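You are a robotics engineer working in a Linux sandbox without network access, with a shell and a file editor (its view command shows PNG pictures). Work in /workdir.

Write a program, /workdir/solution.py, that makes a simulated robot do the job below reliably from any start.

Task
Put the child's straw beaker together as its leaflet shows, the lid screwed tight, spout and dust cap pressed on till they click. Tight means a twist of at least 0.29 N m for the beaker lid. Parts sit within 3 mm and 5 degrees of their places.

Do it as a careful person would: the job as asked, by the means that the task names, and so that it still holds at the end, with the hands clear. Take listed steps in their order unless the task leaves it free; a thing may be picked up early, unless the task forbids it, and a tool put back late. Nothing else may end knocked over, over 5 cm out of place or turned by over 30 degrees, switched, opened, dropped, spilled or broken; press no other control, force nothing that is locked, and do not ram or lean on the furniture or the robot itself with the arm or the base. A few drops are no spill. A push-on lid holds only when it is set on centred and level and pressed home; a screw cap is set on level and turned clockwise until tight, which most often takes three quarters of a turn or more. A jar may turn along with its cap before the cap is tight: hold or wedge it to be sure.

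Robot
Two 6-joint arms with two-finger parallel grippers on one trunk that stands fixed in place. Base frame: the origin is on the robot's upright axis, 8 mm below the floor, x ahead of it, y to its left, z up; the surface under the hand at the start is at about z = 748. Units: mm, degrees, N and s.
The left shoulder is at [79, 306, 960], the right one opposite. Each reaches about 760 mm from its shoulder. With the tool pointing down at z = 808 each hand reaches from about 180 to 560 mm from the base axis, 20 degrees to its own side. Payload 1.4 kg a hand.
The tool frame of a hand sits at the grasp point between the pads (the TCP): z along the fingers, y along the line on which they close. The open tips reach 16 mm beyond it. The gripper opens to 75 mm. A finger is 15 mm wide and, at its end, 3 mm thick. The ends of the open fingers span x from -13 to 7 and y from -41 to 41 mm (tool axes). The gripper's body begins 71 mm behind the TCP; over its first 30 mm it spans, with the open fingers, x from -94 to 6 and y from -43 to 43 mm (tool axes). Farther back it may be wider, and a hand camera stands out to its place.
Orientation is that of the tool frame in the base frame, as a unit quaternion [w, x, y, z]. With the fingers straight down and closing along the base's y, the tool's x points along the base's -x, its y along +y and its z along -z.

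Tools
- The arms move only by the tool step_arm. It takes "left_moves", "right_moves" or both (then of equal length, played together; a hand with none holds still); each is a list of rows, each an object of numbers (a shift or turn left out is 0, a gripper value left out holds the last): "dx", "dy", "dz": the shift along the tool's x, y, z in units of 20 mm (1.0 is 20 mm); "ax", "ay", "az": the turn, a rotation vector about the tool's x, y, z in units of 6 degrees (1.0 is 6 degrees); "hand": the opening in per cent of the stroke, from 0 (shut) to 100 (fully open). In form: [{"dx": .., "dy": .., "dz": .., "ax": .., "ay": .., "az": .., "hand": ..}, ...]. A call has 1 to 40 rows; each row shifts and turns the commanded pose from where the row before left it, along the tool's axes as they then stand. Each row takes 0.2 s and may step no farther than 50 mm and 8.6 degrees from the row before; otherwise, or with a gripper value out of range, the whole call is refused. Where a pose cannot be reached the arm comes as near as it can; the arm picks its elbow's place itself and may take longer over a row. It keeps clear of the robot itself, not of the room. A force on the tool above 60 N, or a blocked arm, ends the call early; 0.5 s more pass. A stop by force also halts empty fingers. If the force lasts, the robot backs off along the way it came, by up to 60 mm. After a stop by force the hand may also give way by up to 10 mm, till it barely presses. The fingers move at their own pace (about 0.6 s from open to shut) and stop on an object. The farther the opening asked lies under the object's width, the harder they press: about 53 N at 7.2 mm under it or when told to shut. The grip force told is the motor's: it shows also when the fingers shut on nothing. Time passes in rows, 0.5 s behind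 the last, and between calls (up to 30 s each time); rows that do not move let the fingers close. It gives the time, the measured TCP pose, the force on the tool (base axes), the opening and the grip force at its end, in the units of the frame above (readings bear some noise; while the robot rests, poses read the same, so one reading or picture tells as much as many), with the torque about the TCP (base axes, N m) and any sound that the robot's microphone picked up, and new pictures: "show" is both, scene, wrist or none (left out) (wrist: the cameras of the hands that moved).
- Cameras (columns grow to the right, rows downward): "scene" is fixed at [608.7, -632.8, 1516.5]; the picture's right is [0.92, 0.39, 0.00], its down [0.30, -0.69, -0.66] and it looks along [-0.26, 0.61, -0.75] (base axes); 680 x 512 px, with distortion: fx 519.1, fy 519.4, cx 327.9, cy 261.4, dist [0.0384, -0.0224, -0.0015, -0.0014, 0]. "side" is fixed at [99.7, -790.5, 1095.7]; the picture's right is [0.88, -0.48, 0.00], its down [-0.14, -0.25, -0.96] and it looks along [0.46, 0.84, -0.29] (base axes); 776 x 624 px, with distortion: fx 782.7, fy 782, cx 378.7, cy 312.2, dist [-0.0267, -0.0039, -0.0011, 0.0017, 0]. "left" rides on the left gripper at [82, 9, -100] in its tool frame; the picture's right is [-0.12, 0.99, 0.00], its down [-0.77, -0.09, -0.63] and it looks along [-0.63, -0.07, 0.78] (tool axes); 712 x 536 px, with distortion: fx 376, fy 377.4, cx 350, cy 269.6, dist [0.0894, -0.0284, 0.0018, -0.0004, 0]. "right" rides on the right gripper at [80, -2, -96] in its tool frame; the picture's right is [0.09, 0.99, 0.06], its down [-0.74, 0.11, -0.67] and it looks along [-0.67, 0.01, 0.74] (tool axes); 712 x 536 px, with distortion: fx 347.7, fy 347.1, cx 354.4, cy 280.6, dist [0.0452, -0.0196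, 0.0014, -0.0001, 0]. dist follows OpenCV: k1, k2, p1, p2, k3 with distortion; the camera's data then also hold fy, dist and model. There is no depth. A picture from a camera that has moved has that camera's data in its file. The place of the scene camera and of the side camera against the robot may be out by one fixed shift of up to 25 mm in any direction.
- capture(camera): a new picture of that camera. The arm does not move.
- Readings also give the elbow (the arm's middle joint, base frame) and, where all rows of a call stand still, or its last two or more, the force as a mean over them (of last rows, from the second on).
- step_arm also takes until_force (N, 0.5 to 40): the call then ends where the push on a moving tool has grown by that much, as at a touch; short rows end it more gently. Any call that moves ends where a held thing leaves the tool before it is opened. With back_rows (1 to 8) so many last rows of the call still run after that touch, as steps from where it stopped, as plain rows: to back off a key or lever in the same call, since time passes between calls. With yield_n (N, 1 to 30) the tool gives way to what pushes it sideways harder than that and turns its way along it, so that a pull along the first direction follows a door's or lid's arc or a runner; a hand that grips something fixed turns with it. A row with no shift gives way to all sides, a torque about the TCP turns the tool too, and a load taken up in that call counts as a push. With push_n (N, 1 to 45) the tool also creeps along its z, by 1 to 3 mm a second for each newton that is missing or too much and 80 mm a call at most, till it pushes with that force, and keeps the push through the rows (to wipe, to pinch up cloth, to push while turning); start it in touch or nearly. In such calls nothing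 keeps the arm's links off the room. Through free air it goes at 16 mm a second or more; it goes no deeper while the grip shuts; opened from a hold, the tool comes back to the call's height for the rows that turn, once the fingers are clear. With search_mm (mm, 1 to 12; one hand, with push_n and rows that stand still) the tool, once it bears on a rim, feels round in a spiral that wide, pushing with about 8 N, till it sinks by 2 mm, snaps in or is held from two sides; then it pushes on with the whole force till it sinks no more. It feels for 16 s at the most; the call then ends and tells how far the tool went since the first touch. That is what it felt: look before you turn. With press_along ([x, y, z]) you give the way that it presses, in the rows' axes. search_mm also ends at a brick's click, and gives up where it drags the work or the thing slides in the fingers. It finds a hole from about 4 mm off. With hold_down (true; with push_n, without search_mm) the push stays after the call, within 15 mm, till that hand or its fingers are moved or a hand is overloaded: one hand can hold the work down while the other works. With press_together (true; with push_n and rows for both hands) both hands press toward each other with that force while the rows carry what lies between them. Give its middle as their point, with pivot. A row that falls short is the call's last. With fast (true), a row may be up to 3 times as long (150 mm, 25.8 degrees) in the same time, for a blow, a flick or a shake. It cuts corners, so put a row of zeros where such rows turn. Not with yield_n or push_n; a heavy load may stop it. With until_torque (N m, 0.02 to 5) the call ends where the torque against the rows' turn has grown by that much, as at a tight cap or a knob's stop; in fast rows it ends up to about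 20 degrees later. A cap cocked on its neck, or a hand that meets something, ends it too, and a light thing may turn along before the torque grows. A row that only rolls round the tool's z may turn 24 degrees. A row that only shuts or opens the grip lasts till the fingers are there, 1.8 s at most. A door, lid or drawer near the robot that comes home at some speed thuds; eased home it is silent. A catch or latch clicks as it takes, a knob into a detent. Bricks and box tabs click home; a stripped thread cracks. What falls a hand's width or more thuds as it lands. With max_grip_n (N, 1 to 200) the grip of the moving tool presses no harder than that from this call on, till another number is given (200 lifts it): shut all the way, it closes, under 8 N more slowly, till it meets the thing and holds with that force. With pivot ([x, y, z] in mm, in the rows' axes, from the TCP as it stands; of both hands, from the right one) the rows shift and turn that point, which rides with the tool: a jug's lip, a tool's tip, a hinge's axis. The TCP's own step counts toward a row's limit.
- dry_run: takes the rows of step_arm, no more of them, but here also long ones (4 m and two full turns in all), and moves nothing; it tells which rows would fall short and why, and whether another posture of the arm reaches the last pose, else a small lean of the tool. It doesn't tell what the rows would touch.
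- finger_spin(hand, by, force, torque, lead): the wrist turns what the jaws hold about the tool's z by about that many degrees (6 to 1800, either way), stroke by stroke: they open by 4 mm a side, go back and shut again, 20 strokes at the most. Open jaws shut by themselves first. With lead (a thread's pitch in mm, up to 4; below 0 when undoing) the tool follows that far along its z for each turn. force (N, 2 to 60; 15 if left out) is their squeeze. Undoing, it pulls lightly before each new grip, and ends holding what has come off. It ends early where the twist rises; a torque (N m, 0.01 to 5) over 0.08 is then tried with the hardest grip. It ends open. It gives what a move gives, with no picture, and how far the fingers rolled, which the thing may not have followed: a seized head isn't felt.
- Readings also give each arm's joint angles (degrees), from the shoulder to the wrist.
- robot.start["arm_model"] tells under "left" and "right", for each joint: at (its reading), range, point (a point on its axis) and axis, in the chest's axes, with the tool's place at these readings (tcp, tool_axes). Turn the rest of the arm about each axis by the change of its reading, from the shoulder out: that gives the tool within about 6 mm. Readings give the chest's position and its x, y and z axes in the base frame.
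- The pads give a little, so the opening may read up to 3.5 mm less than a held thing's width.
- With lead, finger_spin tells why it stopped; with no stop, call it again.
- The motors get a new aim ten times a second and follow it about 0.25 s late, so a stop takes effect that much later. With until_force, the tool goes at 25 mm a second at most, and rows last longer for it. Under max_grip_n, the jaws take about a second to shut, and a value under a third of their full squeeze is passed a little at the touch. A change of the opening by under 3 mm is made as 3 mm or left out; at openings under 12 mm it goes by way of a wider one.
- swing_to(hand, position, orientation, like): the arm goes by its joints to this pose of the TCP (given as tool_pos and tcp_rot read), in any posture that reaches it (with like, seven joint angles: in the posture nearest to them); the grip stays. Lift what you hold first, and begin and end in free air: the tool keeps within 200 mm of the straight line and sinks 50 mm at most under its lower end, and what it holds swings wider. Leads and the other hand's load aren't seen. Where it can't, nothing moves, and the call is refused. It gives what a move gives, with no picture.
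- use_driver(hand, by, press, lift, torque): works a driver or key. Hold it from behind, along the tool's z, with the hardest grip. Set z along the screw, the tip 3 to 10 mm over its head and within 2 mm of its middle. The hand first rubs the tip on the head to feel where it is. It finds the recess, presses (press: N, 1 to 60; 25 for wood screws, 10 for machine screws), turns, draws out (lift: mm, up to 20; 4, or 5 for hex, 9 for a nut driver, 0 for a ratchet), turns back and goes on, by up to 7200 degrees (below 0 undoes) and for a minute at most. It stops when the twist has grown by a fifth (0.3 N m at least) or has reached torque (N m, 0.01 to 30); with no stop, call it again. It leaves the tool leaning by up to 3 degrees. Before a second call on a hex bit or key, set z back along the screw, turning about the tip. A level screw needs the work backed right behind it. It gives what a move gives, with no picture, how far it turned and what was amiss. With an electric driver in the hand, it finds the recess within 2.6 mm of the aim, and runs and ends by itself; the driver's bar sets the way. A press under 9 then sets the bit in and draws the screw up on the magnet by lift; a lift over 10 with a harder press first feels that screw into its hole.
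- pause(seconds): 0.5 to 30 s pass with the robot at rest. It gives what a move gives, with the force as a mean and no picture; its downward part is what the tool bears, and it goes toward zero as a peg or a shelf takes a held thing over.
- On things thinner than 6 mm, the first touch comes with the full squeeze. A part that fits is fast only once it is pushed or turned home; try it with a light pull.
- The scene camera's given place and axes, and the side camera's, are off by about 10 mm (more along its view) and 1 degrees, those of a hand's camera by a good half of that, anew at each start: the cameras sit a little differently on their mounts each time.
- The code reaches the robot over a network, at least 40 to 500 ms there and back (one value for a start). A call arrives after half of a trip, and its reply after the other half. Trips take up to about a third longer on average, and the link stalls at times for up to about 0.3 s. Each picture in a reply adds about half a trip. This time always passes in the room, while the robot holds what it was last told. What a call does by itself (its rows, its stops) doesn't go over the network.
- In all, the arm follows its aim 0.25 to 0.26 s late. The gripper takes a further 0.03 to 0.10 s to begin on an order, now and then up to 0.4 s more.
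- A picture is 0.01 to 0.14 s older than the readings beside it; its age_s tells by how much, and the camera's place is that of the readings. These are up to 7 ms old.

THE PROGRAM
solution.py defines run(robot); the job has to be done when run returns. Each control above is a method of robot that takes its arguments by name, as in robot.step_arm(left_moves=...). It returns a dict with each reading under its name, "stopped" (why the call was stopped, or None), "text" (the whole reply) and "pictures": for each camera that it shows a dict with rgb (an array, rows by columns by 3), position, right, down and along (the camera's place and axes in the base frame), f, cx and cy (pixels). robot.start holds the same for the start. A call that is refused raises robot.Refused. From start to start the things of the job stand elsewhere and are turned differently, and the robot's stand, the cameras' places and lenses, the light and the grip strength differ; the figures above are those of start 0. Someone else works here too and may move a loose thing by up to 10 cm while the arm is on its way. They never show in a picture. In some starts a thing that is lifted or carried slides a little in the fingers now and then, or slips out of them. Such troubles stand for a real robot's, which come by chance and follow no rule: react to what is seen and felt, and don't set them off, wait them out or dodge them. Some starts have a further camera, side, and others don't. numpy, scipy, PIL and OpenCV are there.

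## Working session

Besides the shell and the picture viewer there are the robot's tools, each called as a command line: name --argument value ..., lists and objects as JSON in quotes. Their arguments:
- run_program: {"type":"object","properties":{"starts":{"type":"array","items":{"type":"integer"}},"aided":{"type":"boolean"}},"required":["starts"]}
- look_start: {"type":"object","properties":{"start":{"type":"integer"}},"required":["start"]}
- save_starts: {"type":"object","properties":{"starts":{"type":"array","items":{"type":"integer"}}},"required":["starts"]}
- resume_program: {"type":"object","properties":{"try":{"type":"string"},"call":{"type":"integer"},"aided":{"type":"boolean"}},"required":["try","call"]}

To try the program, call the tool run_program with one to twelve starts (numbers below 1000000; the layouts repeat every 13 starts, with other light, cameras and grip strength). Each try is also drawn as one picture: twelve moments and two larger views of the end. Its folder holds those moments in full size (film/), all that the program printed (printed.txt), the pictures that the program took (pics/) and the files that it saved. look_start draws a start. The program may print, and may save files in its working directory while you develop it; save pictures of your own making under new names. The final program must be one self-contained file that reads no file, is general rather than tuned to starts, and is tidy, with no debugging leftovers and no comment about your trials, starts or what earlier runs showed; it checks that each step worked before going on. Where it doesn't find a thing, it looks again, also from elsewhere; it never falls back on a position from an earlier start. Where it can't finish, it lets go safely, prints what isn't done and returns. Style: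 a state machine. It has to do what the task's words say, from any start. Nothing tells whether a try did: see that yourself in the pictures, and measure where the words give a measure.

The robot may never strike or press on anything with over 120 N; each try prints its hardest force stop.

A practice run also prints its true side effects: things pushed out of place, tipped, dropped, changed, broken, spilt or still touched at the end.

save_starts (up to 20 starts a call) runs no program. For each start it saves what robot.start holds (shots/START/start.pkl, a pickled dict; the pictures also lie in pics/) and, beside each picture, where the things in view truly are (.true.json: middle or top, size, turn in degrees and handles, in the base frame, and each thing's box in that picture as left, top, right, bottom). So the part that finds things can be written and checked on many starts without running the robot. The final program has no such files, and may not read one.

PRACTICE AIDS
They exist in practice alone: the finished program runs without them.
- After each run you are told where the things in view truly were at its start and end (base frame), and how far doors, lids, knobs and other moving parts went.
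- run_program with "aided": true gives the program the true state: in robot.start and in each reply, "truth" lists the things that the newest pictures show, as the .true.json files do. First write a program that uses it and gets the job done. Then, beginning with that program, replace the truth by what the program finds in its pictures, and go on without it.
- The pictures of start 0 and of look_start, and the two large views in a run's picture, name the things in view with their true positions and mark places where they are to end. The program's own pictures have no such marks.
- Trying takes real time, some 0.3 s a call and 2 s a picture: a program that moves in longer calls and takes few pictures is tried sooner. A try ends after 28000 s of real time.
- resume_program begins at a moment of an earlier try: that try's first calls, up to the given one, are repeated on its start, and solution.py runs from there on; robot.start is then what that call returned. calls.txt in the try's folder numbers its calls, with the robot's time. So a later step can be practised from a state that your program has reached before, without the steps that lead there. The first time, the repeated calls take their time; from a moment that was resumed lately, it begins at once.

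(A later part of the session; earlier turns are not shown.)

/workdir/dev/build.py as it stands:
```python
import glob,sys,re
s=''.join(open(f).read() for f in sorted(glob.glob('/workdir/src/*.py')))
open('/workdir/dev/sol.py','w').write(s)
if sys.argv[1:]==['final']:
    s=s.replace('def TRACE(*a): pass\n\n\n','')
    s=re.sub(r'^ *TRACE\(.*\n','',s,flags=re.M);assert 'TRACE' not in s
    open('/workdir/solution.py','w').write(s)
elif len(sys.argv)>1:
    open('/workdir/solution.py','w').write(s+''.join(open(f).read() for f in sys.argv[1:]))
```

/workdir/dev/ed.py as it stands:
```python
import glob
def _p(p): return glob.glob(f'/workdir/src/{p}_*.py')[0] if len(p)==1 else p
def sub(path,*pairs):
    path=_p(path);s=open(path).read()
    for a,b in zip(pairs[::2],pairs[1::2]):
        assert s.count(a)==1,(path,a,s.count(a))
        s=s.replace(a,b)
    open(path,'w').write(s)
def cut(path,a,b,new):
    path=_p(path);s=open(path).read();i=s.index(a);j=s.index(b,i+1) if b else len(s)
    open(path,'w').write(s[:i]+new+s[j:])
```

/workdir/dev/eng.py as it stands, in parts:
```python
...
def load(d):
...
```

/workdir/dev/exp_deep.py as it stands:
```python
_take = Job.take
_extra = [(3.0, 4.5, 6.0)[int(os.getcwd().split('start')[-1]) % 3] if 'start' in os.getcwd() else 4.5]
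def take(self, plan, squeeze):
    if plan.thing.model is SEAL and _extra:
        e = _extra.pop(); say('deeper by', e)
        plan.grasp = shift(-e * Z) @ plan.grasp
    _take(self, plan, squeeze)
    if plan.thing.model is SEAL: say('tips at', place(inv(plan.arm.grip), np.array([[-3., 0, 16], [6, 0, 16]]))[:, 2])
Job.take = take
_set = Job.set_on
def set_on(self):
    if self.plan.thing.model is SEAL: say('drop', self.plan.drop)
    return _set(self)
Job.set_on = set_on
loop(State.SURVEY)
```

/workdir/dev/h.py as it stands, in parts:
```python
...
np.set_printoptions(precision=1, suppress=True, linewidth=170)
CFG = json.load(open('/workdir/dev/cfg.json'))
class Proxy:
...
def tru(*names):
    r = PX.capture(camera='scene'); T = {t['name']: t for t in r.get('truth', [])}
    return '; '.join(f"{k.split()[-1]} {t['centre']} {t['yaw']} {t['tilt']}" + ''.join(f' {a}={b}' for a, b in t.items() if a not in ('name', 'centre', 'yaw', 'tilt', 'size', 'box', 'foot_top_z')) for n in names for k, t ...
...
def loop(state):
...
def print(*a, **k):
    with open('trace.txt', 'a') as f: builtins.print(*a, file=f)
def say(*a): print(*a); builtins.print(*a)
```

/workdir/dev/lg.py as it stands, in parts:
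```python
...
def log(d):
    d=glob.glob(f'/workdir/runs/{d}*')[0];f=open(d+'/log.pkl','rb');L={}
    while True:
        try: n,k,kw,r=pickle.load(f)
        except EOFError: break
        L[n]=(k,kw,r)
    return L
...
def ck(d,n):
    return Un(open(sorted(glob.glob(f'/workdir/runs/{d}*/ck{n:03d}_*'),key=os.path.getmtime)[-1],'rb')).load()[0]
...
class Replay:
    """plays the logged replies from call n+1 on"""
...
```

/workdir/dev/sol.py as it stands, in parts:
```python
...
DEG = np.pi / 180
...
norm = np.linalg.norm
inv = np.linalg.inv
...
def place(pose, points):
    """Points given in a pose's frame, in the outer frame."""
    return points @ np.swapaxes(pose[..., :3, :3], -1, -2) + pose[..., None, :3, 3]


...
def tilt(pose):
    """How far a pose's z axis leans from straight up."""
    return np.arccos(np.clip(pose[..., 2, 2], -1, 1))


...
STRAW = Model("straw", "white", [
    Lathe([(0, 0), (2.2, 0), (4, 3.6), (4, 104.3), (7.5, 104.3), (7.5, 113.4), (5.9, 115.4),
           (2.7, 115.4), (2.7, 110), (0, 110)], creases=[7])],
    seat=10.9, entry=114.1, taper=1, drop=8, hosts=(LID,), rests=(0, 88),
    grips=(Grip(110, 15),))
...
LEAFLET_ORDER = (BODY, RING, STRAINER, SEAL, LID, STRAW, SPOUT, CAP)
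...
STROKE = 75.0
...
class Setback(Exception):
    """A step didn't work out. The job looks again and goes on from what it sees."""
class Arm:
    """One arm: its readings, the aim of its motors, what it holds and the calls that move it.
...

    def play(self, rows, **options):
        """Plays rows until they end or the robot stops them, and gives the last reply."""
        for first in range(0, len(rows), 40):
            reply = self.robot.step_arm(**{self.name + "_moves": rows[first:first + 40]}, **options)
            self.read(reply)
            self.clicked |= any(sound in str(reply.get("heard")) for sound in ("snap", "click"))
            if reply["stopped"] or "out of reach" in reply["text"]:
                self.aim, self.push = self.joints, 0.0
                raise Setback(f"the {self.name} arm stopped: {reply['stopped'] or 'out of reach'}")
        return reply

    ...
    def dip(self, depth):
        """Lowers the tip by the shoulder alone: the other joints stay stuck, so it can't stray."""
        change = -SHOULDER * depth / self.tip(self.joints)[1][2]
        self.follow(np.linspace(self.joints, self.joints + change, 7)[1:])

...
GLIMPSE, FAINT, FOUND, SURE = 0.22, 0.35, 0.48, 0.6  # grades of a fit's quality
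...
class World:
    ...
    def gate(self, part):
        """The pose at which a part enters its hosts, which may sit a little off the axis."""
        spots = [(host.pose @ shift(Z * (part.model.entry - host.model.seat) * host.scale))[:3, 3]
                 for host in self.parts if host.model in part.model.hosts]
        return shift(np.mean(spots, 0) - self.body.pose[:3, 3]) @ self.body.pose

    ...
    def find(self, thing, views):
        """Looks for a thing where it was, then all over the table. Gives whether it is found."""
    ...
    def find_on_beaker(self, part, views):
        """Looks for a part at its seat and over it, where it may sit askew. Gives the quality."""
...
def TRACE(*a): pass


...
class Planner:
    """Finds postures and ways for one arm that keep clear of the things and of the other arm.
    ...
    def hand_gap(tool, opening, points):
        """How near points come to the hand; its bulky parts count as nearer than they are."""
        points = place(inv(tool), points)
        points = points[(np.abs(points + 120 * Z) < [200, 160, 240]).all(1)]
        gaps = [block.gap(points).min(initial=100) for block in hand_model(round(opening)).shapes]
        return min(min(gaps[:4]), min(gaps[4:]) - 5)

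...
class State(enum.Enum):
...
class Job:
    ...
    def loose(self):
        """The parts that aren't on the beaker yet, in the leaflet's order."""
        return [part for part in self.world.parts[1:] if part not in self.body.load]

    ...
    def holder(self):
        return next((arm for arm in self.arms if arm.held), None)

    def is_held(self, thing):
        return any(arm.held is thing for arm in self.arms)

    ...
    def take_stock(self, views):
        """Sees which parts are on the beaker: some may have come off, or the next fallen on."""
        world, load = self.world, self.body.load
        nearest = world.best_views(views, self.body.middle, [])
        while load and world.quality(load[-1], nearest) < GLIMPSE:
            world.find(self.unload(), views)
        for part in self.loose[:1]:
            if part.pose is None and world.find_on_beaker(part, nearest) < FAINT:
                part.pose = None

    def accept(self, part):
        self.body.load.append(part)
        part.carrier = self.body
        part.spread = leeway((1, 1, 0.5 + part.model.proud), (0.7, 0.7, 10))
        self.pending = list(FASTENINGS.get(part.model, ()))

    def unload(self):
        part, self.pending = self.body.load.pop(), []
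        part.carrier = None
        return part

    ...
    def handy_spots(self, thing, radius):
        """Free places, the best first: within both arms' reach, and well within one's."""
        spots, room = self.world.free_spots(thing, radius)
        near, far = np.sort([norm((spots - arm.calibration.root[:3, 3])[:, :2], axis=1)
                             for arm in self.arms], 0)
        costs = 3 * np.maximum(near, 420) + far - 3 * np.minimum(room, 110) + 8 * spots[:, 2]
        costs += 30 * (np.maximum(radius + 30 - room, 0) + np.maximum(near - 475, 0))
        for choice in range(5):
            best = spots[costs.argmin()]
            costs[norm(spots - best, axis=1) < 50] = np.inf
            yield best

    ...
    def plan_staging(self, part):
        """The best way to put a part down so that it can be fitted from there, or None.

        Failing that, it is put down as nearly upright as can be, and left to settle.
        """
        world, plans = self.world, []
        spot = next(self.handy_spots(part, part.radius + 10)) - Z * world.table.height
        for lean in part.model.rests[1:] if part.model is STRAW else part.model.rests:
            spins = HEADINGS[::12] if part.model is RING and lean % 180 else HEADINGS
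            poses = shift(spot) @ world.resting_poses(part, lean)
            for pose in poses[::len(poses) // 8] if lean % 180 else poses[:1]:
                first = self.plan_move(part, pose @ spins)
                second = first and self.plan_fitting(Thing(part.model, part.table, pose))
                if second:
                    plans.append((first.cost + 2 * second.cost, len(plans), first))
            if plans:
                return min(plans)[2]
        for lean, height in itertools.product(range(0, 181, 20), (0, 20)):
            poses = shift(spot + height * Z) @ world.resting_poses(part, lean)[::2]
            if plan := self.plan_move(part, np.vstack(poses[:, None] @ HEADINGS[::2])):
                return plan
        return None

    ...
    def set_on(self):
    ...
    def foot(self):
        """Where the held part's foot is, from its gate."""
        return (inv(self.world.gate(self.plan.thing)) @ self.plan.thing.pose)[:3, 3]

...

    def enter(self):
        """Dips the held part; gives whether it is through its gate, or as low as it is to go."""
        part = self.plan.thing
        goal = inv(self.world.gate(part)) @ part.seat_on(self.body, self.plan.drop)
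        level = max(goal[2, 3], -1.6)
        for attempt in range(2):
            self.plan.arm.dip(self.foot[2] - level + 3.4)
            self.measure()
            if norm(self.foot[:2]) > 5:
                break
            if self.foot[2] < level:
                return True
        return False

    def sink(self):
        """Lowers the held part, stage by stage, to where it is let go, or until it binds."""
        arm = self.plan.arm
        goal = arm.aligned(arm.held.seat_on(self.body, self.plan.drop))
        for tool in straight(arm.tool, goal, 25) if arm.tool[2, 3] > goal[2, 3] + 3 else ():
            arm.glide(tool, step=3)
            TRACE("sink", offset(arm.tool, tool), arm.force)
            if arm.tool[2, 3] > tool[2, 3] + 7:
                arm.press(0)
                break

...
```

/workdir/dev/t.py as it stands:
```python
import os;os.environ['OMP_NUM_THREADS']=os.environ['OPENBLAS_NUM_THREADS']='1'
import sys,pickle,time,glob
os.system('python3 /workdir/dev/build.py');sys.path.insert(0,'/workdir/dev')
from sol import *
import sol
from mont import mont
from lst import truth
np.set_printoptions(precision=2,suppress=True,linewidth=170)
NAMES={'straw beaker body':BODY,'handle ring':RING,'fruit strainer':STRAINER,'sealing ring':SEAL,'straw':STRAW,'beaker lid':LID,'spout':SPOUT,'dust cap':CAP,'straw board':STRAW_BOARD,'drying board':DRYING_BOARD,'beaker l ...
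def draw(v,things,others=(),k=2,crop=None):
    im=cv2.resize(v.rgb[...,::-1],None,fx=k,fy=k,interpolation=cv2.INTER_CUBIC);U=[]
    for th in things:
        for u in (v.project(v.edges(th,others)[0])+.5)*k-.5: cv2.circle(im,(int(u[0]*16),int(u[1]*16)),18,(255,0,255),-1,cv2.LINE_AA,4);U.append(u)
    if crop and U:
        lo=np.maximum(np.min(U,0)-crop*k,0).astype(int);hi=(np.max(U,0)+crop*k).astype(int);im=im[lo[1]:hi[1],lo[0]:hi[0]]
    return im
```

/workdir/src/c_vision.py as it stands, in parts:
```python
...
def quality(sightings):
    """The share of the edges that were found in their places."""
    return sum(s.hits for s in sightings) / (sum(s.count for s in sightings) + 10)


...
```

run_program --starts '[67,63,65,70]' --aided true

```text
start 67: the program ran to its end; ended at 796 s after 410 calls; force stops 0; side effects: none; picture: runs/066_start67/film.png
truly, at the start (base frame, mm): straw beaker body middle [494.0, -74.0, 786.0], turned 86.0 degrees; handle ring middle [589.0, 243.0, 770.0], turned -52.0 degrees; fruit strainer middle [434.0, 163.0, 771.0], turned 42.0 degrees; sealing ring middle [490.0, 72.0, 759.0], turned -101.0 degrees; straw middle [550.0, -395.0, 802.0], turned 61.0 degrees; beaker lid middle [361.0, -434.0, 758.0], turned -118.0 degrees; spout middle [579.0, -295.0, 758.0], turned -107.0 degrees; dust cap middle [375.0, -326.0, 770.0], turned -55.0 degrees; straw board middle [500.0, -352.0, 762.0], turned -77.0 degrees; drying board middle [545.0, 133.0, 772.0], turned -87.0 degrees
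truly, at the end (base frame, mm): straw beaker body middle [412.0, -73.0, 786.0], turned 85.0 degrees; handle ring middle [412.0, -73.0, 792.0], turned -106.0 degrees; fruit strainer middle [411.0, -73.0, 811.0], turned 12.0 degrees; sealing ring middle [411.0, -73.0, 835.0], turned 41.0 degrees; straw middle [550.0, -395.0, 802.0], turned 61.0 degrees; beaker lid middle [361.0, -434.0, 758.0], turned -118.0 degrees; spout middle [579.0, -295.0, 758.0], turned -113.0 degrees; dust cap middle [375.0, -326.0, 770.0], turned -55.0 degrees; drying board middle [545.0, 133.0, 772.0], turned -87.0 degrees; straw board middle [500.0, -352.0, 762.0], turned -77.0 degrees; beaker leaflet middle [787.0, -17.0, 871.0], turned -97.0 degrees
deeper by 4.5
tips at [ 2.4 -0.6]
drop 3
SETBACK 302 SET_ON (2): the sealing ring doesn't go on as it is held
SETBACK 314 PUT_DOWN (2): the sealing ring isn't seen where it should be
tips at [5.6 5.6]
drop 3
END 410 cpu=172 ["the lid isn't fitted"]

start 63: the program ran to its end; ended at 406 s after 205 calls; force stops 0; side effects: none; picture: runs/066_start63/film.png
truly, at the start (base frame, mm): straw beaker body middle [468.0, -88.0, 780.0], turned 2.0 degrees; handle ring middle [560.0, 241.0, 764.0], turned 142.0 degrees; fruit strainer middle [394.0, 143.0, 765.0], turned 78.0 degrees; sealing ring middle [439.0, 81.0, 753.0], turned -150.0 degrees; straw middle [515.0, -437.0, 796.0], turned -108.0 degrees; beaker lid middle [388.0, -464.0, 756.0], turned -158.0 degrees; spout middle [563.0, -388.0, 752.0], turned -127.0 degrees; dust cap middle [326.0, -226.0, 756.0], turned -117.0 degrees; drying board middle [500.0, 136.0, 765.0], turned -93.0 degrees; straw board middle [482.0, -353.0, 756.0], turned -99.0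 degrees
truly, at the end (base frame, mm): straw beaker body middle [396.0, -53.0, 780.0], turned 1.0 degrees; handle ring middle [396.0, -52.0, 786.0], turned 104.0 degrees; fruit strainer middle [396.0, -53.0, 805.0], turned 58.0 degrees; sealing ring middle [396.0, -53.0, 828.0], turned -168.0 degrees; straw middle [515.0, -437.0, 796.0], turned -108.0 degrees; beaker lid middle [388.0, -464.0, 756.0], turned -158.0 degrees; spout middle [563.0, -388.0, 752.0], turned -127.0 degrees; dust cap middle [326.0, -226.0, 756.0], turned -117.0 degrees; straw board middle [482.0, -353.0, 756.0], turned -99.0 degrees; drying board middle [500.0, 136.0, 765.0], turned -93.0 degrees; beaker leaflet middle [779.0, -160.0, 865.0], turned -96.0 degrees
deeper by 3.0
tips at [2.8 1.3]
drop 3
END 205 cpu=102 ["the lid isn't fitted"]

start 65: the program ran to its end; ended at 1136 s after 582 calls; force stops 0; side effects: none; picture: runs/066_start65/film.png
truly, at the start (base frame, mm): straw beaker body middle [475.0, -127.0, 796.0], turned 126.0 degrees; handle ring middle [658.0, 188.0, 780.0], turned -46.0 degrees; fruit strainer middle [485.0, 274.0, 781.0], turned -95.0 degrees; sealing ring middle [471.0, 101.0, 769.0], turned 69.0 degrees; straw middle [499.0, -405.0, 812.0], turned -123.0 degrees; beaker lid middle [545.0, -368.0, 772.0], turned 174.0 degrees; spout middle [363.0, -318.0, 768.0], turned -29.0 degrees; dust cap middle [276.0, -328.0, 772.0], turned 77.0 degrees; straw board middle [436.0, -343.0, 772.0], turned -100.0 degrees; drying board middle [534.0, 155.0, 782.0], turned -95.0 degrees
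truly, at the end (base frame, mm): straw beaker body middle [398.0, -46.0, 796.0], turned 136.0 degrees; handle ring middle [398.0, -45.0, 802.0], turned -72.0 degrees; fruit strainer middle [399.0, -46.0, 821.0], turned -141.0 degrees; sealing ring middle [398.0, -46.0, 845.0], turned 71.0 degrees; straw middle [499.0, -405.0, 812.0], turned -123.0 degrees; beaker lid middle [545.0, -368.0, 772.0], turned 174.0 degrees; spout middle [363.0, -318.0, 768.0], turned -29.0 degrees; dust cap middle [276.0, -328.0, 772.0], turned 77.0 degrees; drying board middle [534.0, 155.0, 782.0], turned -94.0 degrees; straw board middle [436.0, -343.0, 772.0], turned -100.0 degrees; beaker leaflet middle [754.0, -214.0, 881.0], turned -96.0 degrees
SETBACK 82 PICK (0): the handle ring isn't seen where it should be
SETBACK 143 CHOOSE (0): the handle ring isn't found
deeper by 6.0
tips at [ 0.1 -1.3]
drop 3
SETBACK 456 SET_ON (2): the sealing ring doesn't go on as it is held
SETBACK 467 PUT_DOWN (2): the sealing ring isn't seen where it should be
tips at [6.9 5.5]
drop 3
END 582 cpu=208 ["the lid isn't fitted"]

start 70: the program ran to its end; ended at 2114 s after 1009 calls; force stops 0; side effects: straw cup seal is still touched; picture: runs/066_start70/film.png
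truly, at the start (base frame, mm): straw beaker body middle [507.0, 28.0, 793.0], turned 53.0 degrees; handle ring middle [612.0, 294.0, 767.0], turned -7.0 degrees; fruit strainer middle [398.0, 316.0, 776.0], turned -15.0 degrees; sealing ring middle [475.0, 143.0, 763.0], turned -30.0 degrees; straw middle [627.0, -317.0, 810.0], turned 20.0 degrees; beaker lid middle [443.0, -158.0, 766.0], turned 115.0 degrees; spout middle [585.0, -391.0, 762.0], turned 15.0 degrees; dust cap middle [458.0, -364.0, 775.0], turned 61.0 degrees; drying board middle [528.0, 215.0, 777.0], turned -81.0 degrees
truly, at the end (base frame, mm): straw beaker body middle [432.0, 17.0, 793.0], turned 53.0 degrees; handle ring middle [432.0, 16.0, 799.0], turned -180.0 degrees; fruit strainer middle [432.0, 17.0, 820.0], turned -59.0 degrees; sealing ring middle [433.0, 17.0, 858.0], turned -55.0 degrees; straw middle [627.0, -317.0, 810.0], turned 20.0 degrees; beaker lid middle [443.0, -158.0, 766.0], turned 115.0 degrees; spout middle [585.0, -391.0, 762.0], turned 15.0 degrees; dust cap middle [458.0, -364.0, 775.0], turned 61.0 degrees; drying board middle [528.0, 215.0, 777.0], turned -81.0 degrees; straw board middle [549.0, -277.0, 766.0], turned -85.0 degrees; beaker leaflet middle [820.0, -44.0, 874.0], turned -92.0 degrees
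deeper by 4.5
tips at [1.7 0.2]
drop 3
SETBACK 313 SET_ON (2): the sealing ring doesn't go on as it is held
drop 3
SETBACK 502 SET_ON (2): the sealing ring doesn't go on as it is held
drop 3
SETBACK 673 SET_ON (2): the sealing ring doesn't go on as it is held
drop 3
SETBACK 834 SET_ON (2): the sealing ring doesn't go on as it is held
drop 3
SETBACK 1009 SET_ON (2): the sealing ring doesn't go on as it is held
END 1009 cpu=422 ["the sealing ring isn't fitted"]
```

```bash
cd /workdir && sed -n 1,40p dev/lg.py; ls runs/066_start70/ | grep ck | tr '\n' ' '; python3 dev/st.py 066 | cut -c1-700
```

```text
from t import *
def log(d):
    d=glob.glob(f'/workdir/runs/{d}*')[0];f=open(d+'/log.pkl','rb');L={}
    while True:
        try: n,k,kw,r=pickle.load(f)
        except EOFError: break
        L[n]=(k,kw,r)
    return L
def pose(r,n): return shift(r[n+'_tool_pos'])@turn(Rotation.from_quat(np.roll(r[n+'_tcp_rot'],-1)).as_rotvec())
def joints(r,n): return solve_joints(inv(shift([60,300*SIDES[n],960]))@pose(r,n))
class Un(pickle.Unpickler):
    def persistent_load(s,k): return None if k=='PX' else getattr(sol,k)
def ck(d,n):
    return Un(open(sorted(glob.glob(f'/workdir/runs/{d}*/ck{n:03d}_*'),key=os.path.getmtime)[-1],'rb')).load()[0]
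def cmds(L):
    C={n:pose(L[min(L)][2],n) for n in SIDES};O={}
    for i,(k,kw,r) in L.items():
        for n in SIDES:
            for row in kw.get(n+'_moves',[]):
                v=np.array([row.get(x,0) for x in ROW_KEYS])*ROW_UNITS;C[n]=C[n]@shift(v[:3])@turn(v[3:])
        O[i]=dict(C)
    return O
import json
def picture(d,L,n):
    """the picture dict (with rgb) of capture call n"""
    k,kw,r=L[n];c=kw['camera'];p=dict(r['pictures'][c]);d=glob.glob(f'/workdir/runs/{d}*')[0]
    caps=[i for i in L if L[i][0]=='capture'];F=sorted(glob.glob(d+'/pics/*.png'),key=lambda f:int(os.path.basename(f).split('_')[0]))
    f=F[len(F)-len(caps)+caps.index(n)];assert f.endswith(c+'.png');p['rgb']=cv2.imread(f)[...,::-1].copy();p['file']=f;return p
def view(j,d,L,n):
    class R:
        def capture(s,camera): return {'pictures':{camera:picture(d,L,n)}}
    for a in j.arms:
        m=max([i for i in L if i<n and (a.name+'_moves' in L[i][1] or L[i][0]=='start')]);a.read(L[m][2])
    j.world.robot=R();return j.world.view(L[n][1]['camera'])
def tru(L,n,name):
    return [(t['centre'],t['yaw'],t['tilt']) for t in L[n][2].get('truth',[]) if t['name'].endswith(name)]
class Replay:
    """plays the logged replies from call n+1 on"""
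    class Refused(Exception): pass
    def __init__(s,j,d,n):
ck000_SURVEY.pk ck058_CHOOSE.pk ck058_PICK.pk ck066_PUT_DOWN.pk ck074_CHOOSE.pk ck074_PICK.pk ck084_SET_ON.pk ck104_CHECK.pk ck106_CHOOSE.pk ck106_PICK.pk ck117_SET_ON.pk ck139_CHECK.pk ck141_CHOOSE.pk ck141_PICK.pk ck153_SET_ON.pk ck313_REFIT.pk ck314_RECOVER.pk ck320_SURVEY.pk ck349_CHOOSE.pk ck349_SET_ON.pk ck502_REFIT.pk ck503_RECOVER.pk ck509_SURVEY.pk ck538_CHOOSE.pk ck538_SET_ON.pk ck673_REFIT.pk ck674_RECOVER.pk ck680_SURVEY.pk ck709_CHOOSE.pk ck709_SET_ON.pk ck834_REFIT.pk ck835_RECOVER.pk ck841_SURVEY.pk ck870_CHOOSE.pk ck870_SET_ON.pk 066_start63 | 58 body r c3 p10 put | 78 ring l c10 p10 h d1.3,-4 s0.6,0.3 | 112 stra l c3 p10 h d1.4,-1! d1.4,-0! h h h d0.8,1! d2.5,-4 s1.1,0.4 | 166 seal l c10 p10 h d0.2,-0! d0.4,-2 s0.1,0.5 LOW  

066_start65 | 58 body r c1 p0 put | 77 ring l c35 p40 <<82 PICK (0): the handle ring isn't seen where it should be>> <<143 CHOOSE (0): the handle ring isn't found>> | 199 ring l c125 p71 h d1.3,-5 s0.6,0.5 | 235 stra l c7 p20 h d1.4,-4 s0.2,0.2 | 272 seal l c12 p10 h h h d1.8,3! d1.8,2! h h h d0.8,2! d0.8,2! h h h h h d1.1,2! d0.5,2! h h d0.4,2! d0.4,2! h h d1.0,2! d1.1,1! h h d0.6,1! d0.4,-0! h h d0.2,2! d0.2,2! h h h d0.5,2! d0.5,-0! h <<456 SET_ON (2): the sealing ring doesn't go on as it is held>> ref put <<467 PUT_DOWN (2): the sealing ring isn't seen where it should >> | 530 seal r c20 p10 h h h d0.9,-4 s0.4,-0.0 LOW 82than0.04 207than0.43 212than0.31 467tsea0.34 

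066_start67 | 58 body r c3 p10 put | 76 ring l c18 p20 h d2.6,-6 s0.2,0.7 | 106 stra l c7 p20 h h d0.7,-1! d1.1,-0! h h h d2.4,-4 s1.1,0.0 | 163 seal l c16 p20 h d0.5,2! d0.4,3! h h d0.6,2! d0.5,2! h h d1.1,3! d1.0,2! h h h d0.2,2! d0.3,2! h h d0.6,2! d0.8,2! h h h d0.5,2! d0.3,2! h h d0.9,2! d1.0,2! h h h d0.9,2! d0.9,2! h <<302 SET_ON (2): the sealing ring doesn't go on as it is held>> ref put <<314 PUT_DOWN (2): the sealing ring isn't seen where it should >> | 377 seal r c19 p0 h d1.5,-5 s1.1,0.6 LOW 314tsea0.29 

066_start70 | 58 body l c12 p20 put | 74 ring l c89 p40 h d1.4,-5 s0.5,1.8 | 106 stra l c8 p20 h d0.1,-1! d1.3,-5 s0.8,0.2 | 141 seal l c10 p10 h h d0.8,0! d0.9,0! h h h d1.1,0! d1.2,0! h h d0.9,0! d0.9,0! h h d0.2,0! d0.3,0! h h d0.5,1! d0.5,0! h h h d0.5,0! d0.5,1! h h h d1.6,0! d1.9,0! h h h d0.7,0! d0.2,0! h <<313 SET_ON (2): the sealing ring doesn't go on as it is held>> ref h d0.6,0! d1.1,0! h h h h d1.0,0! d0.9,0! h h d1.3,0! d1.3,0! h h d0.4,0! d0.1,0! h h d0.7,0! d1.2,0! h h d0.9,0! d1.2,0! h h d1.3,0! d1.3,0! h h d0.9,1! d0.9,0! h <<502 SET_ON (2): the sealing ring doesn't go on as it is held>> ref h d0.8,-0! d2.0,0! h h h d0.9,0! d0.6,0! h h d2.2,0! d2.3,0! h h d1.8,1! d1.8,1! h h
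```

```bash
cd /workdir && sed -n 40,70p dev/lg.py; python3 - <<'E'
import sys; sys.path.insert(0,'dev')
from ed import *
cut('g','    def enter(self):','    def sink(self):','''    def enter(self):
        """Dips the held part; gives whether it is through its gate.

        If it is held so low that the fingertips stop it, it need only be right over the gate.
        """
        arm = self.plan.arm
        for attempt in range(2):
            arm.dip(self.foot[2] + 5)
            self.measure()
            if norm(self.foot[:2]) > 5:
                break
            gap = Planner.hand_gap(arm.tool, arm.opening, self.body.points)
            TRACE("gap", gap)
            if self.foot[2] < -1.6 or (gap < 1 and norm(self.foot[:2]) < 1.2):
                return True
        return False

''')
E
cat > /tmp/g.py <<'E'
import sys; sys.path.insert(0,'/workdir/dev')
from lg import *
for d,n in (('066_start70',153),('066_start67',175),('066_start65',283),('066_start63',176)):
    n=[int(os.path.basename(f)[2:5]) for f in sorted(glob.glob(f'/workdir/runs/{d}/ck*SET_ON.pk'))][2]
    j=ck(d,n);Replay(j,d,n)
    out=[]
    m=j.measure
    def measure():
        m();a=j.plan.arm
        if j.foot[2]<3.6: out.append(f'{j.foot[2]:.1f}:{Planner.hand_gap(a.tool,a.opening,j.body.points):.1f}')
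        if len(out)>7: raise Setback()
    j.measure=measure
    try: j.set_on()
    except Exception as e: print(repr(e))
    print(d,out)
j=ck('066_start70',314);p=j.holder.held
for s in j.handy_spots(p,p.radius+10): print(s,[norm((s-a.calibration.root[:3,3])[:2]) for a in j.arms])
E
cd dev && python3 /tmp/g.py 2>&1 | tail -20
```

```text
    def __init__(s,j,d,n):
        s.d,s.L,s.n=d,log(d),n;j.world.robot=s
        for a in j.arms: a.robot=s
    def step_arm(s,**kw):
        s.n+=1;k,kw2,r=s.L[s.n];assert k=='step_arm',(s.n,k);return r
    def capture(s,camera):
        s.n+=1;assert s.L[s.n][1].get('camera')==camera,(s.n,camera);return {'pictures':{camera:picture(s.d,s.L,s.n)}}
def seek(j,R,n):
    """arms as they were before call n"""
    R.n=n-1
    for a in j.arms:
        m=max([i for i in R.L if i<n and (a.name+'_moves' in R.L[i][1] or R.L[i][0]=='start')]);a.read(R.L[m][2])
def rels(j): return ' '.join(f"{p.model.name.split()[-1][:3]}{(offset(inv(p.seat_on(j.body))@p.pose,np.eye(4)))[:3].round(1)}" for p in j.body.load)
def at(d,state,k=0):
    """job and replay at the k-th checkpoint of a state"""
    f=sorted(glob.glob(f'/workdir/runs/{d}/ck*_{state}.pk'),key=lambda f:int(f.split('/ck')[1].split('_')[0]))[k];n=int(f.split('/ck')[1].split('_')[0])
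    j=Un(open(f,'rb')).load()[0];return j,Replay(j,d,n)
def survey(j):
    V=[];W=j.world;old=W.find_all
    def fa(things,views): V.extend(views);return old(things,views)
    W.find_all=fa
    try: j.survey()
    finally: del W.find_all
    return V
def crops(vs,things,W,point,size=90,k=2,both=True,out='/tmp/m.jpg'):
    o=[];o2=[]
    for v in vs:
        u=v.project(point[None])[0].astype(int);a=np.pad(v.rgb[...,::-1],((400,400),(400,400),(0,0)));x,y=(u+400-size//2).clip(0,1200)
        im=cv2.resize(a[y:y+size,x:x+size],(int(size*k),)*2,interpolation=cv2.INTER_CUBIC);o2.append(im.copy())
        for s in things:
            for p in (v.project(v.edges(s,W.things)[0])-u+size//2+.5)*k: cv2.circle(im,(int(p[0]),int(p[1])),0,(255,0,255),-1)
AssertionError((177, 'capture'))
066_start70 ['0.2:-0.2']
AssertionError((190, 'capture'))
066_start67 ['2.4:0.5']
AssertionError((335, 'capture'))
066_start65 ['2.7:0.4', '2.5:0.3', '2.1:-0.3']
AssertionError((198, 'capture'))
066_start63 ['-0.1:-0.6']
[ 516.   -288.    751.13] [np.float64(744.0967679005198), np.float64(456.1578674099571)]
[476.   -72.   742.72] [np.float64(558.0680962033217), np.float64(474.3838108536167)]
[ 452.   -280.    751.13] [np.float64(700.0457127931004), np.float64(392.50987248730445)]
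[532.   320.   751.13] [np.float64(472.42353878696605), np.float64(779.2201229434465)]
[436.   200.   751.13] [np.float64(389.07068766485094), np.float64(625.6005115087423)]
```

```bash
cd /workdir && python3 - <<'E'
import sys; sys.path.insert(0,'dev')
from ed import *
sub('g','''        spot = next(self.handy_spots(part, part.radius + 10)) - Z * world.table.height
        for lean in part.model.rests[1:] if part.model is STRAW else part.model.rests:
''','''        spots = [spot - Z * world.table.height for spot in self.handy_spots(part, part.radius + 10)]
        rests = part.model.rests[1:] if part.model is STRAW else part.model.rests
        for spot, lean in itertools.product(spots, rests):
''','''        for lean, height in itertools.product(range(0, 181, 20), (0, 20)):
''','''        for lean, height, spot in itertools.product(range(0, 181, 20), (0, 8, 20), spots):
''')
E
python3 dev/build.py dev/h.py
cat > /tmp/g.py <<'E'
import sys,time; sys.path.insert(0,'/workdir/dev')
from lg import *
for d,n in (('066_start70',314),('066_start67',303),('066_start65',457)):
    j=ck(d,n);p=j.holder.held;t=time.time()
    m=j.plan_staging(p);print(m.place[:3,3],tilt(m.place)/DEG,j.world.table.height,m.cost,time.time()-t)
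j=ck('059_start54',374);t=time.time();m=j.plan_staging(j.loose[0]);print(m.place[:3,3],tilt(m.place)/DEG,m.cost,time.time()-t)
j=ck('059_start1070',150);t=time.time();m=j.plan_staging(j.loose[0]);print(m,time.time()-t)
L=log('066_start65')
last=None
for n in L:
    t=tru(L,n,'handle ring')
    if t and t!=last and n<215: print(n,t);last=t
E
cd dev && python3 /tmp/g.py 2>&1 | tail -30; cd ..; grep -n "found handle" runs/066_start65/trace.txt
```

```text
Still running in the background as job /tmp/bash_jobs.1000/d75c13e81b26 (pid 16028).
```

```bash
kill -- -$(cat /tmp/bash_jobs.1000/d75c13e81b26/pid); cd /workdir; cat > /tmp/g.py <<'E'
import sys,time; sys.path.insert(0,'/workdir/dev')
from lg import *
def timed(j):
    pm=j.plan_move;T=[]
    def f(*a,**k):
        t=time.time();r=pm(*a,**k);T.append(round(time.time()-t,1))
        if sum(T)>60: raise Setback(str(T))
        return r
    j.plan_move=f;return T
for d,n in (('066_start70',314),('066_start67',303),('066_start65',457),('059_start54',374),('059_start1070',150)):
    j=ck(d,n);p=j.holder.held if j.holder else j.loose[0];T=timed(j)
    try: m=j.plan_staging(p);print(m.place[:3,3],tilt(m.place)/DEG,j.world.table.height,m.cost,len(T),sum(T),flush=True)
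    except Setback as e: print(d,e)
L=log('066_start65')
last=None
for n in L:
    t=tru(L,n,'handle ring')
    if t and t!=last and n<215: print(n,t);last=t
E
cd dev && timeout 400 python3 /tmp/g.py 2>&1 | tail -30; cd ..; grep -n "found handle" runs/066_start65/trace.txt
```

```text
[531.97 320.   759.13] 0.0 742.7166640325376 6.932740529965857 19 0.2
[ 468.85 -193.42  751.9 ] 19.999999999999975 738.7243456976576 45.45255074996859 31 0.30000000000000004
[ 373.44 -168.8   762.79] 20.000000000000032 749.6299092822725 13.265746436644783 31 0.1
[ 367.67 -200.05  751.24] 89.99999999999999 739.6615411924222 33.98169742922076 15 52.6
059_start1070 [0.1, 1.3, 6.2, 2.4, 0.2, 0.1, 0.1, 0.1, 0.1, 0.1, 0.1, 0.1, 0.1, 0.1, 0.1, 0.1, 0.1, 0.1, 0.1, 0.1, 0.1, 3.2, 6.3, 2.9, 2.1, 0.1, 0.1, 0.1, 0.3, 0.1, 0.1, 1.4, 5.6, 2.9, 0.2, 0.1, 0.1, 0.1, 0.1, 0.1, 0.1, 0.4, 1.9, 0.6, 0.1, 0.1, 0.1, 0.1, 0.1, 0.1, 0.1, 0.1, 0.1, 0.1, 0.1, 0.1, 0.1, 0.1, 0.1, 0.1, 0.1, 0.1, 0.1, 0.1, 0.1, 0.1, 0.1, 0.1, 0.1, 0.1, 0.1, 0.2, 0.1, 0.1, 0.3, 0.5, 0.2, 0.1, 0.5, 0.5, 3.1, 0.2, 3.0, 3.0, 3.3, 3.4]
0 [([658.0, 188.0, 780.0], -46.0, 5)]
81 [([741.0, 210.0, 765.0], -12.0, 60)]
205 [([740.0, 220.0, 765.0], 1.0, 60)]
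206 [([736.0, 221.0, 779.0], 1.0, 61)]
208 [([770.0, 217.0, 903.0], 1.0, 59)]
209 [([393.0, -42.0, 886.0], -60.0, 16)]
213 [([396.0, -47.0, 826.0], -60.0, 0)]
214 [([398.0, -47.0, 830.0], -60.0, 1)]
3:    found handle ring 0.67 (array([654. , 187.4, 752.5]), 5)
27:    found handle ring 0.48 None
39:    found handle ring 0.6 (array([743.4, 230.5, 751.5]), 59)
```

```bash
cd /workdir && python3 - <<'E'
import sys; sys.path.insert(0,'dev')
from ed import *
sub('g','''        world, plans = self.world, []
        spots = [spot - Z * world.table.height for spot in self.handy_spots(part, part.radius + 10)]
''','''        world, plans = self.world, []
        nearer = min(self.arms, key=lambda arm: arm.distance(part.middle))
        spots = sorted(self.handy_spots(part, part.radius + 10),
                       key=lambda spot: max(nearer.distance(spot), 570))
        spots = np.array(spots if self.is_held(part) else spots[:1]) - Z * world.table.height
''','''        near, far = np.sort([norm((spots - arm.calibration.root[:3, 3])[:, :2], axis=1)
                             for arm in self.arms], 0)
''','''        near, far = np.sort([arm.distance(spots) for arm in self.arms], 0)
''')
sub('d','''    def play(self, rows''','''    def distance(self, points):
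        """How far points lie from the shoulder, seen from above."""
        return norm((points - self.calibration.root[:3, 3])[..., :2], axis=-1)

    def play(self, rows''')
E
sed -i "s/^_extra = .*/_extra = [(6.0, 4.5, 6.0)[int(os.getcwd().split('start')[-1]) % 3]]/" dev/exp_deep.py
python3 dev/build.py dev/h.py; cd dev; timeout 300 python3 /tmp/g.py 2>&1 | cut -c1-200 | head -4
```

```text
[531.97 320.   759.13] 0.0 742.7166640325376 6.932740529965857 17 0.2
[ 468.85 -193.42  751.9 ] 19.999999999999975 738.7243456976576 45.45255074996859 31 0.2
[ 373.44 -168.8   762.79] 20.000000000000032 749.6299092822725 13.265746436644783 31 0.1
[ 367.67 -200.05  751.24] 89.99999999999999 739.6615411924222 33.98169742922076 15 49.0
```

run_program --starts '[67,63,70,62]' --aided true

```text
start 67: the program ran to its end; ended at 431 s after 220 calls; force stops 0; side effects: none; picture: runs/067_start67/film.png
truly, at the start (base frame, mm): straw beaker body middle [494.0, -74.0, 786.0], turned 86.0 degrees; handle ring middle [589.0, 243.0, 770.0], turned -52.0 degrees; fruit strainer middle [434.0, 163.0, 771.0], turned 42.0 degrees; sealing ring middle [490.0, 72.0, 759.0], turned -101.0 degrees; straw middle [550.0, -395.0, 802.0], turned 61.0 degrees; beaker lid middle [361.0, -434.0, 758.0], turned -118.0 degrees; spout middle [579.0, -295.0, 758.0], turned -107.0 degrees; dust cap middle [375.0, -326.0, 770.0], turned -55.0 degrees; straw board middle [500.0, -352.0, 762.0], turned -77.0 degrees; drying board middle [545.0, 133.0, 772.0], turned -87.0 degrees
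truly, at the end (base frame, mm): straw beaker body middle [412.0, -69.0, 786.0], turned 85.0 degrees; handle ring middle [413.0, -70.0, 792.0], turned -104.0 degrees; fruit strainer middle [412.0, -69.0, 811.0], turned 12.0 degrees; sealing ring middle [412.0, -69.0, 835.0], turned -133.0 degrees; straw middle [550.0, -395.0, 802.0], turned 61.0 degrees; beaker lid middle [361.0, -434.0, 758.0], turned -118.0 degrees; spout middle [579.0, -295.0, 758.0], turned -107.0 degrees; dust cap middle [375.0, -326.0, 770.0], turned -55.0 degrees; straw board middle [500.0, -352.0, 762.0], turned -77.0 degrees; drying board middle [545.0, 133.0, 772.0], turned -87.0 degrees; beaker leaflet middle [787.0, -17.0, 871.0], turned -97.0 degrees
deeper by 4.5
tips at [ 2.8 -0.2]
drop 3
END 220 cpu=110 ["the lid isn't fitted"]

start 63: the program ran to its end; ended at 373 s after 182 calls; force stops 0; side effects: none; picture: runs/067_start63/film.png
truly, at the start (base frame, mm): straw beaker body middle [468.0, -88.0, 780.0], turned 2.0 degrees; handle ring middle [560.0, 241.0, 764.0], turned 142.0 degrees; fruit strainer middle [394.0, 143.0, 765.0], turned 78.0 degrees; sealing ring middle [439.0, 81.0, 753.0], turned -150.0 degrees; straw middle [515.0, -437.0, 796.0], turned -108.0 degrees; beaker lid middle [388.0, -464.0, 756.0], turned -158.0 degrees; spout middle [563.0, -388.0, 752.0], turned -127.0 degrees; dust cap middle [326.0, -226.0, 756.0], turned -117.0 degrees; drying board middle [500.0, 136.0, 765.0], turned -93.0 degrees; straw board middle [482.0, -353.0, 756.0], turned -99.0 degrees
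truly, at the end (base frame, mm): straw beaker body middle [394.0, -52.0, 780.0], turned 2.0 degrees; handle ring middle [395.0, -52.0, 786.0], turned 105.0 degrees; fruit strainer middle [395.0, -52.0, 805.0], turned 61.0 degrees; sealing ring middle [394.0, -52.0, 828.0], turned -179.0 degrees; straw middle [515.0, -437.0, 796.0], turned -108.0 degrees; beaker lid middle [388.0, -464.0, 756.0], turned -158.0 degrees; spout middle [563.0, -388.0, 752.0], turned -127.0 degrees; dust cap middle [326.0, -226.0, 756.0], turned -117.0 degrees; straw board middle [482.0, -353.0, 756.0], turned -99.0 degrees; drying board middle [499.0, 136.0, 765.0], turned -93.0 degrees; beaker leaflet middle [779.0, -160.0, 865.0], turned -96.0 degrees
deeper by 6.0
tips at [ 0.9 -0.4]
drop 3
END 182 cpu=101 ["the lid isn't fitted"]

start 70: the program ran to its end; ended at 414 s after 175 calls; force stops 0; side effects: none; picture: runs/067_start70/film.png
truly, at the start (base frame, mm): straw beaker body middle [507.0, 28.0, 793.0], turned 53.0 degrees; handle ring middle [612.0, 294.0, 767.0], turned -7.0 degrees; fruit strainer middle [398.0, 316.0, 776.0], turned -15.0 degrees; sealing ring middle [475.0, 143.0, 763.0], turned -30.0 degrees; straw middle [627.0, -317.0, 810.0], turned 20.0 degrees; beaker lid middle [443.0, -158.0, 766.0], turned 115.0 degrees; spout middle [585.0, -391.0, 762.0], turned 15.0 degrees; dust cap middle [458.0, -364.0, 775.0], turned 61.0 degrees; drying board middle [528.0, 215.0, 777.0], turned -81.0 degrees
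truly, at the end (base frame, mm): straw beaker body middle [430.0, 14.0, 793.0], turned 38.0 degrees; handle ring middle [431.0, 13.0, 799.0], turned 177.0 degrees; fruit strainer middle [431.0, 14.0, 820.0], turned -50.0 degrees; sealing ring middle [431.0, 14.0, 845.0], turned -56.0 degrees; straw middle [627.0, -317.0, 810.0], turned 20.0 degrees; beaker lid middle [443.0, -158.0, 766.0], turned 115.0 degrees; spout middle [585.0, -391.0, 762.0], turned 15.0 degrees; dust cap middle [458.0, -364.0, 775.0], turned 61.0 degrees; straw board middle [549.0, -277.0, 766.0], turned -85.0 degrees; drying board middle [528.0, 215.0, 777.0], turned -81.0 degrees; beaker leaflet middle [820.0, -44.0, 874.0], turned -92.0 degrees
deeper by 4.5
tips at [3.4 1.9]
drop 3
END 175 cpu=101 ["the lid isn't fitted"]

start 62: the program ran to its end; ended at 1147 s after 477 calls; force stops 0; side effects: none; picture: runs/067_start62/film.png
truly, at the start (base frame, mm): straw beaker body middle [486.0, 47.0, 778.0], turned -67.0 degrees; handle ring middle [554.0, 395.0, 762.0], turned -167.0 degrees; fruit strainer middle [357.0, 414.0, 764.0], turned 174.0 degrees; sealing ring middle [405.0, 254.0, 752.0], turned 115.0 degrees; straw middle [576.0, -197.0, 794.0], turned 40.0 degrees; beaker lid middle [509.0, -119.0, 754.0], turned 91.0 degrees; spout middle [419.0, -99.0, 751.0], turned -30.0 degrees; dust cap middle [576.0, -254.0, 763.0], turned -115.0 degrees; drying board middle [459.0, 312.0, 764.0], turned -88.0 degrees; straw board middle [490.0, -171.0, 755.0], turned -75.0 degrees
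truly, at the end (base frame, mm): straw beaker body middle [378.0, 38.0, 778.0], turned -81.0 degrees; handle ring middle [378.0, 38.0, 784.0], turned 137.0 degrees; fruit strainer middle [378.0, 40.0, 802.0], turned 39.0 degrees; sealing ring middle [378.0, 40.0, 825.0], turned 79.0 degrees; straw middle [576.0, -197.0, 794.0], turned 40.0 degrees; beaker lid middle [509.0, -119.0, 754.0], turned 91.0 degrees; spout middle [419.0, -99.0, 751.0], turned -30.0 degrees; dust cap middle [576.0, -254.0, 763.0], turned -115.0 degrees; drying board middle [458.0, 303.0, 764.0], turned -86.0 degrees; straw board middle [490.0, -171.0, 755.0], turned -75.0 degrees
deeper by 6.0
SETBACK 206 PICK (2): the left arm stopped: stopped in row 8 (left hand): the held thing left the tool; the commanded pose is now the measured one
SETBACK 276 PICK (2): the left fingers stopped at 0.0 mm, not 45
tips at [5.9 6. ]
drop 3
SETBACK 358 SET_ON (2): the left arm stopped: stopped in row 9 (left hand): the held thing left the tool; the commanded pose is now the measured one
SETBACK 421 CHOOSE (1): the fruit strainer isn't found
SETBACK 477 CHOOSE (1): the fruit strainer isn't found
END 477 cpu=217 ["the fruit strainer isn't fitted"]
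```

```bash
cd /workdir && python3 - <<'E'
import sys; sys.path.insert(0,'dev')
from ed import *
cut('g','''        while load and world.quality(load[-1], nearest) < GLIMPSE:''','''    def accept(self, part):''','''        while not self.is_next_on(nearest) and load and world.quality(load[-1], nearest) < GLIMPSE:
            world.find(self.unload(), views)

    def is_next_on(self, views):
        """Whether the next part is on the beaker. If it is missing, it is looked for there."""
        for part in self.loose[:1]:
            if part.pose is None and self.world.find_on_beaker(part, views) < FAINT:
                part.pose = None
        return any(map(self.world.is_on_beaker, self.loose[:1]))

''')
E
python3 dev/st.py 067_start62; ls runs/067_start62 | grep ck3; grep -n "def quality" -A8 src/c_vision.py
echo '{"setbacks":6,"load":4,"from":"/workdir/runs/067_start62/ck358_RECOVER.pk"}' > dev/cfg.json; python3 dev/build.py dev/h.py; sed -n 355,360p runs/067_start62/calls.txt
```

```text
067_start62 | 58 body l c2 p10 put | 77 ring l c9 p20 h d1.7,-6 s0.7,0.5 | 109 stra l c2 p0 h h d1.0,-2! d1.1,-1! h h d0.8,-1! d0.6,-1! h h h h d2.2,-4 s0.6,0.2 | 196 seal l c10 p0 !stopped in row 8 (le <<206 PICK (2): the left arm stopped: stopped in row 8 (left han>> | 268 seal l c11 p0 <<276 PICK (2): the left fingers stopped at 0.0 mm, not 45>> | 338 seal l c8 p0 !stopped in row 9 (le <<358 SET_ON (2): the left arm stopped: stopped in row 9 (left h>> <<421 CHOOSE (1): the fruit strainer isn't found>> <<477 CHOOSE (1): the fruit strainer isn't found>> LOW  

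ck338_CHOOSE.pk
ck338_PICK.pk
ck349_SET_ON.pk
ck358_RECOVER.pk
ck367_SURVEY.pk
237:def quality(sightings):
238-    """The share of the edges that were found in their places."""
239-    return sum(s.hits for s in sightings) / (sum(s.count for s in sightings) + 10)
240-
241-
242-def adjust(sightings, unknowns, reach):
243-    """Moves the unknowns by one step toward agreement with the sightings."""
244-    problem = Problem(unknowns)
245-    for unknown in unknowns:
355 856.9 s step_arm
356 859.5 s step_arm
357 862.2 s step_arm
358 865.3 s step_arm
359 867.2 s step_arm
360 869.1 s step_arm
```

resume_program --try "067_start62" --call 358 --aided true

```text
start 62: the program ran to its end; ended at 1155 s after 118 calls; force stops 0; side effects: none; picture: runs/068_start62/film.png
truly, at the start (base frame, mm): straw beaker body middle [486.0, 47.0, 778.0], turned -67.0 degrees; handle ring middle [554.0, 395.0, 762.0], turned -167.0 degrees; fruit strainer middle [357.0, 414.0, 764.0], turned 174.0 degrees; sealing ring middle [405.0, 254.0, 752.0], turned 115.0 degrees; straw middle [576.0, -197.0, 794.0], turned 40.0 degrees; beaker lid middle [509.0, -119.0, 754.0], turned 91.0 degrees; spout middle [419.0, -99.0, 751.0], turned -30.0 degrees; dust cap middle [576.0, -254.0, 763.0], turned -115.0 degrees; drying board middle [459.0, 312.0, 764.0], turned -88.0 degrees; straw board middle [490.0, -171.0, 755.0], turned -75.0 degrees
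truly, at the end (base frame, mm): straw beaker body middle [379.0, 39.0, 778.0], turned -81.0 degrees; handle ring middle [379.0, 39.0, 784.0], turned 137.0 degrees; fruit strainer middle [379.0, 39.0, 802.0], turned 39.0 degrees; sealing ring middle [379.0, 39.0, 825.0], turned 79.0 degrees; straw middle [576.0, -197.0, 794.0], turned 40.0 degrees; beaker lid middle [379.0, 39.0, 830.0], turned 123.0 degrees; spout middle [419.0, -99.0, 751.0], turned -30.0 degrees; dust cap middle [576.0, -254.0, 763.0], turned -115.0 degrees; drying board middle [458.0, 303.0, 764.0], turned -86.0 degrees; straw board middle [490.0, -171.0, 755.0], turned -75.0 degrees; beaker leaflet middle [791.0, 39.0, 865.0], turned -91.0 degrees
END 476 cpu=34 ["the lid isn't screwed down"]
```

```bash
cd /workdir
cat > dev/exp_drop.py <<'E'
import random
_s = int(os.getcwd().split('start')[-1]); _rnd = random.Random(_s)
_victims = {m: _rnd.randint(2, 7) for m in [LEAFLET_ORDER[1 + (_s + k) % 7] for k in (0, 2, 4)]}
_follow = Arm.follow
def follow(self, *a, **k):
    r = _follow(self, *a, **k)
    if self.held and self.held.model in _victims:
        m = self.held.model; _victims[m] -= 1
        if _victims[m] <= 0 or sys._getframe(1).f_code.co_name == 'dip':
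            del _victims[m]
            say('DROP', PX.n, m.name, (inv(JOB.world.gate(self.held)) @ self.held.pose)[:3, 3].round())
            self.play([{"hand": float(min(100, 100 * (self.opening + 10) / STROKE))}, {}, {}])
            self.held = None; self.aim = self.joints
            raise Setback('the held thing left the tool')
    return r
Arm.follow = follow
loop(State.SURVEY)
E
echo '{"setbacks":9,"quiet":1,"exp":"/workdir/dev/exp_drop.py"}' > dev/cfg.json; python3 dev/build.py dev/h.py
```

```text
(no output)
```

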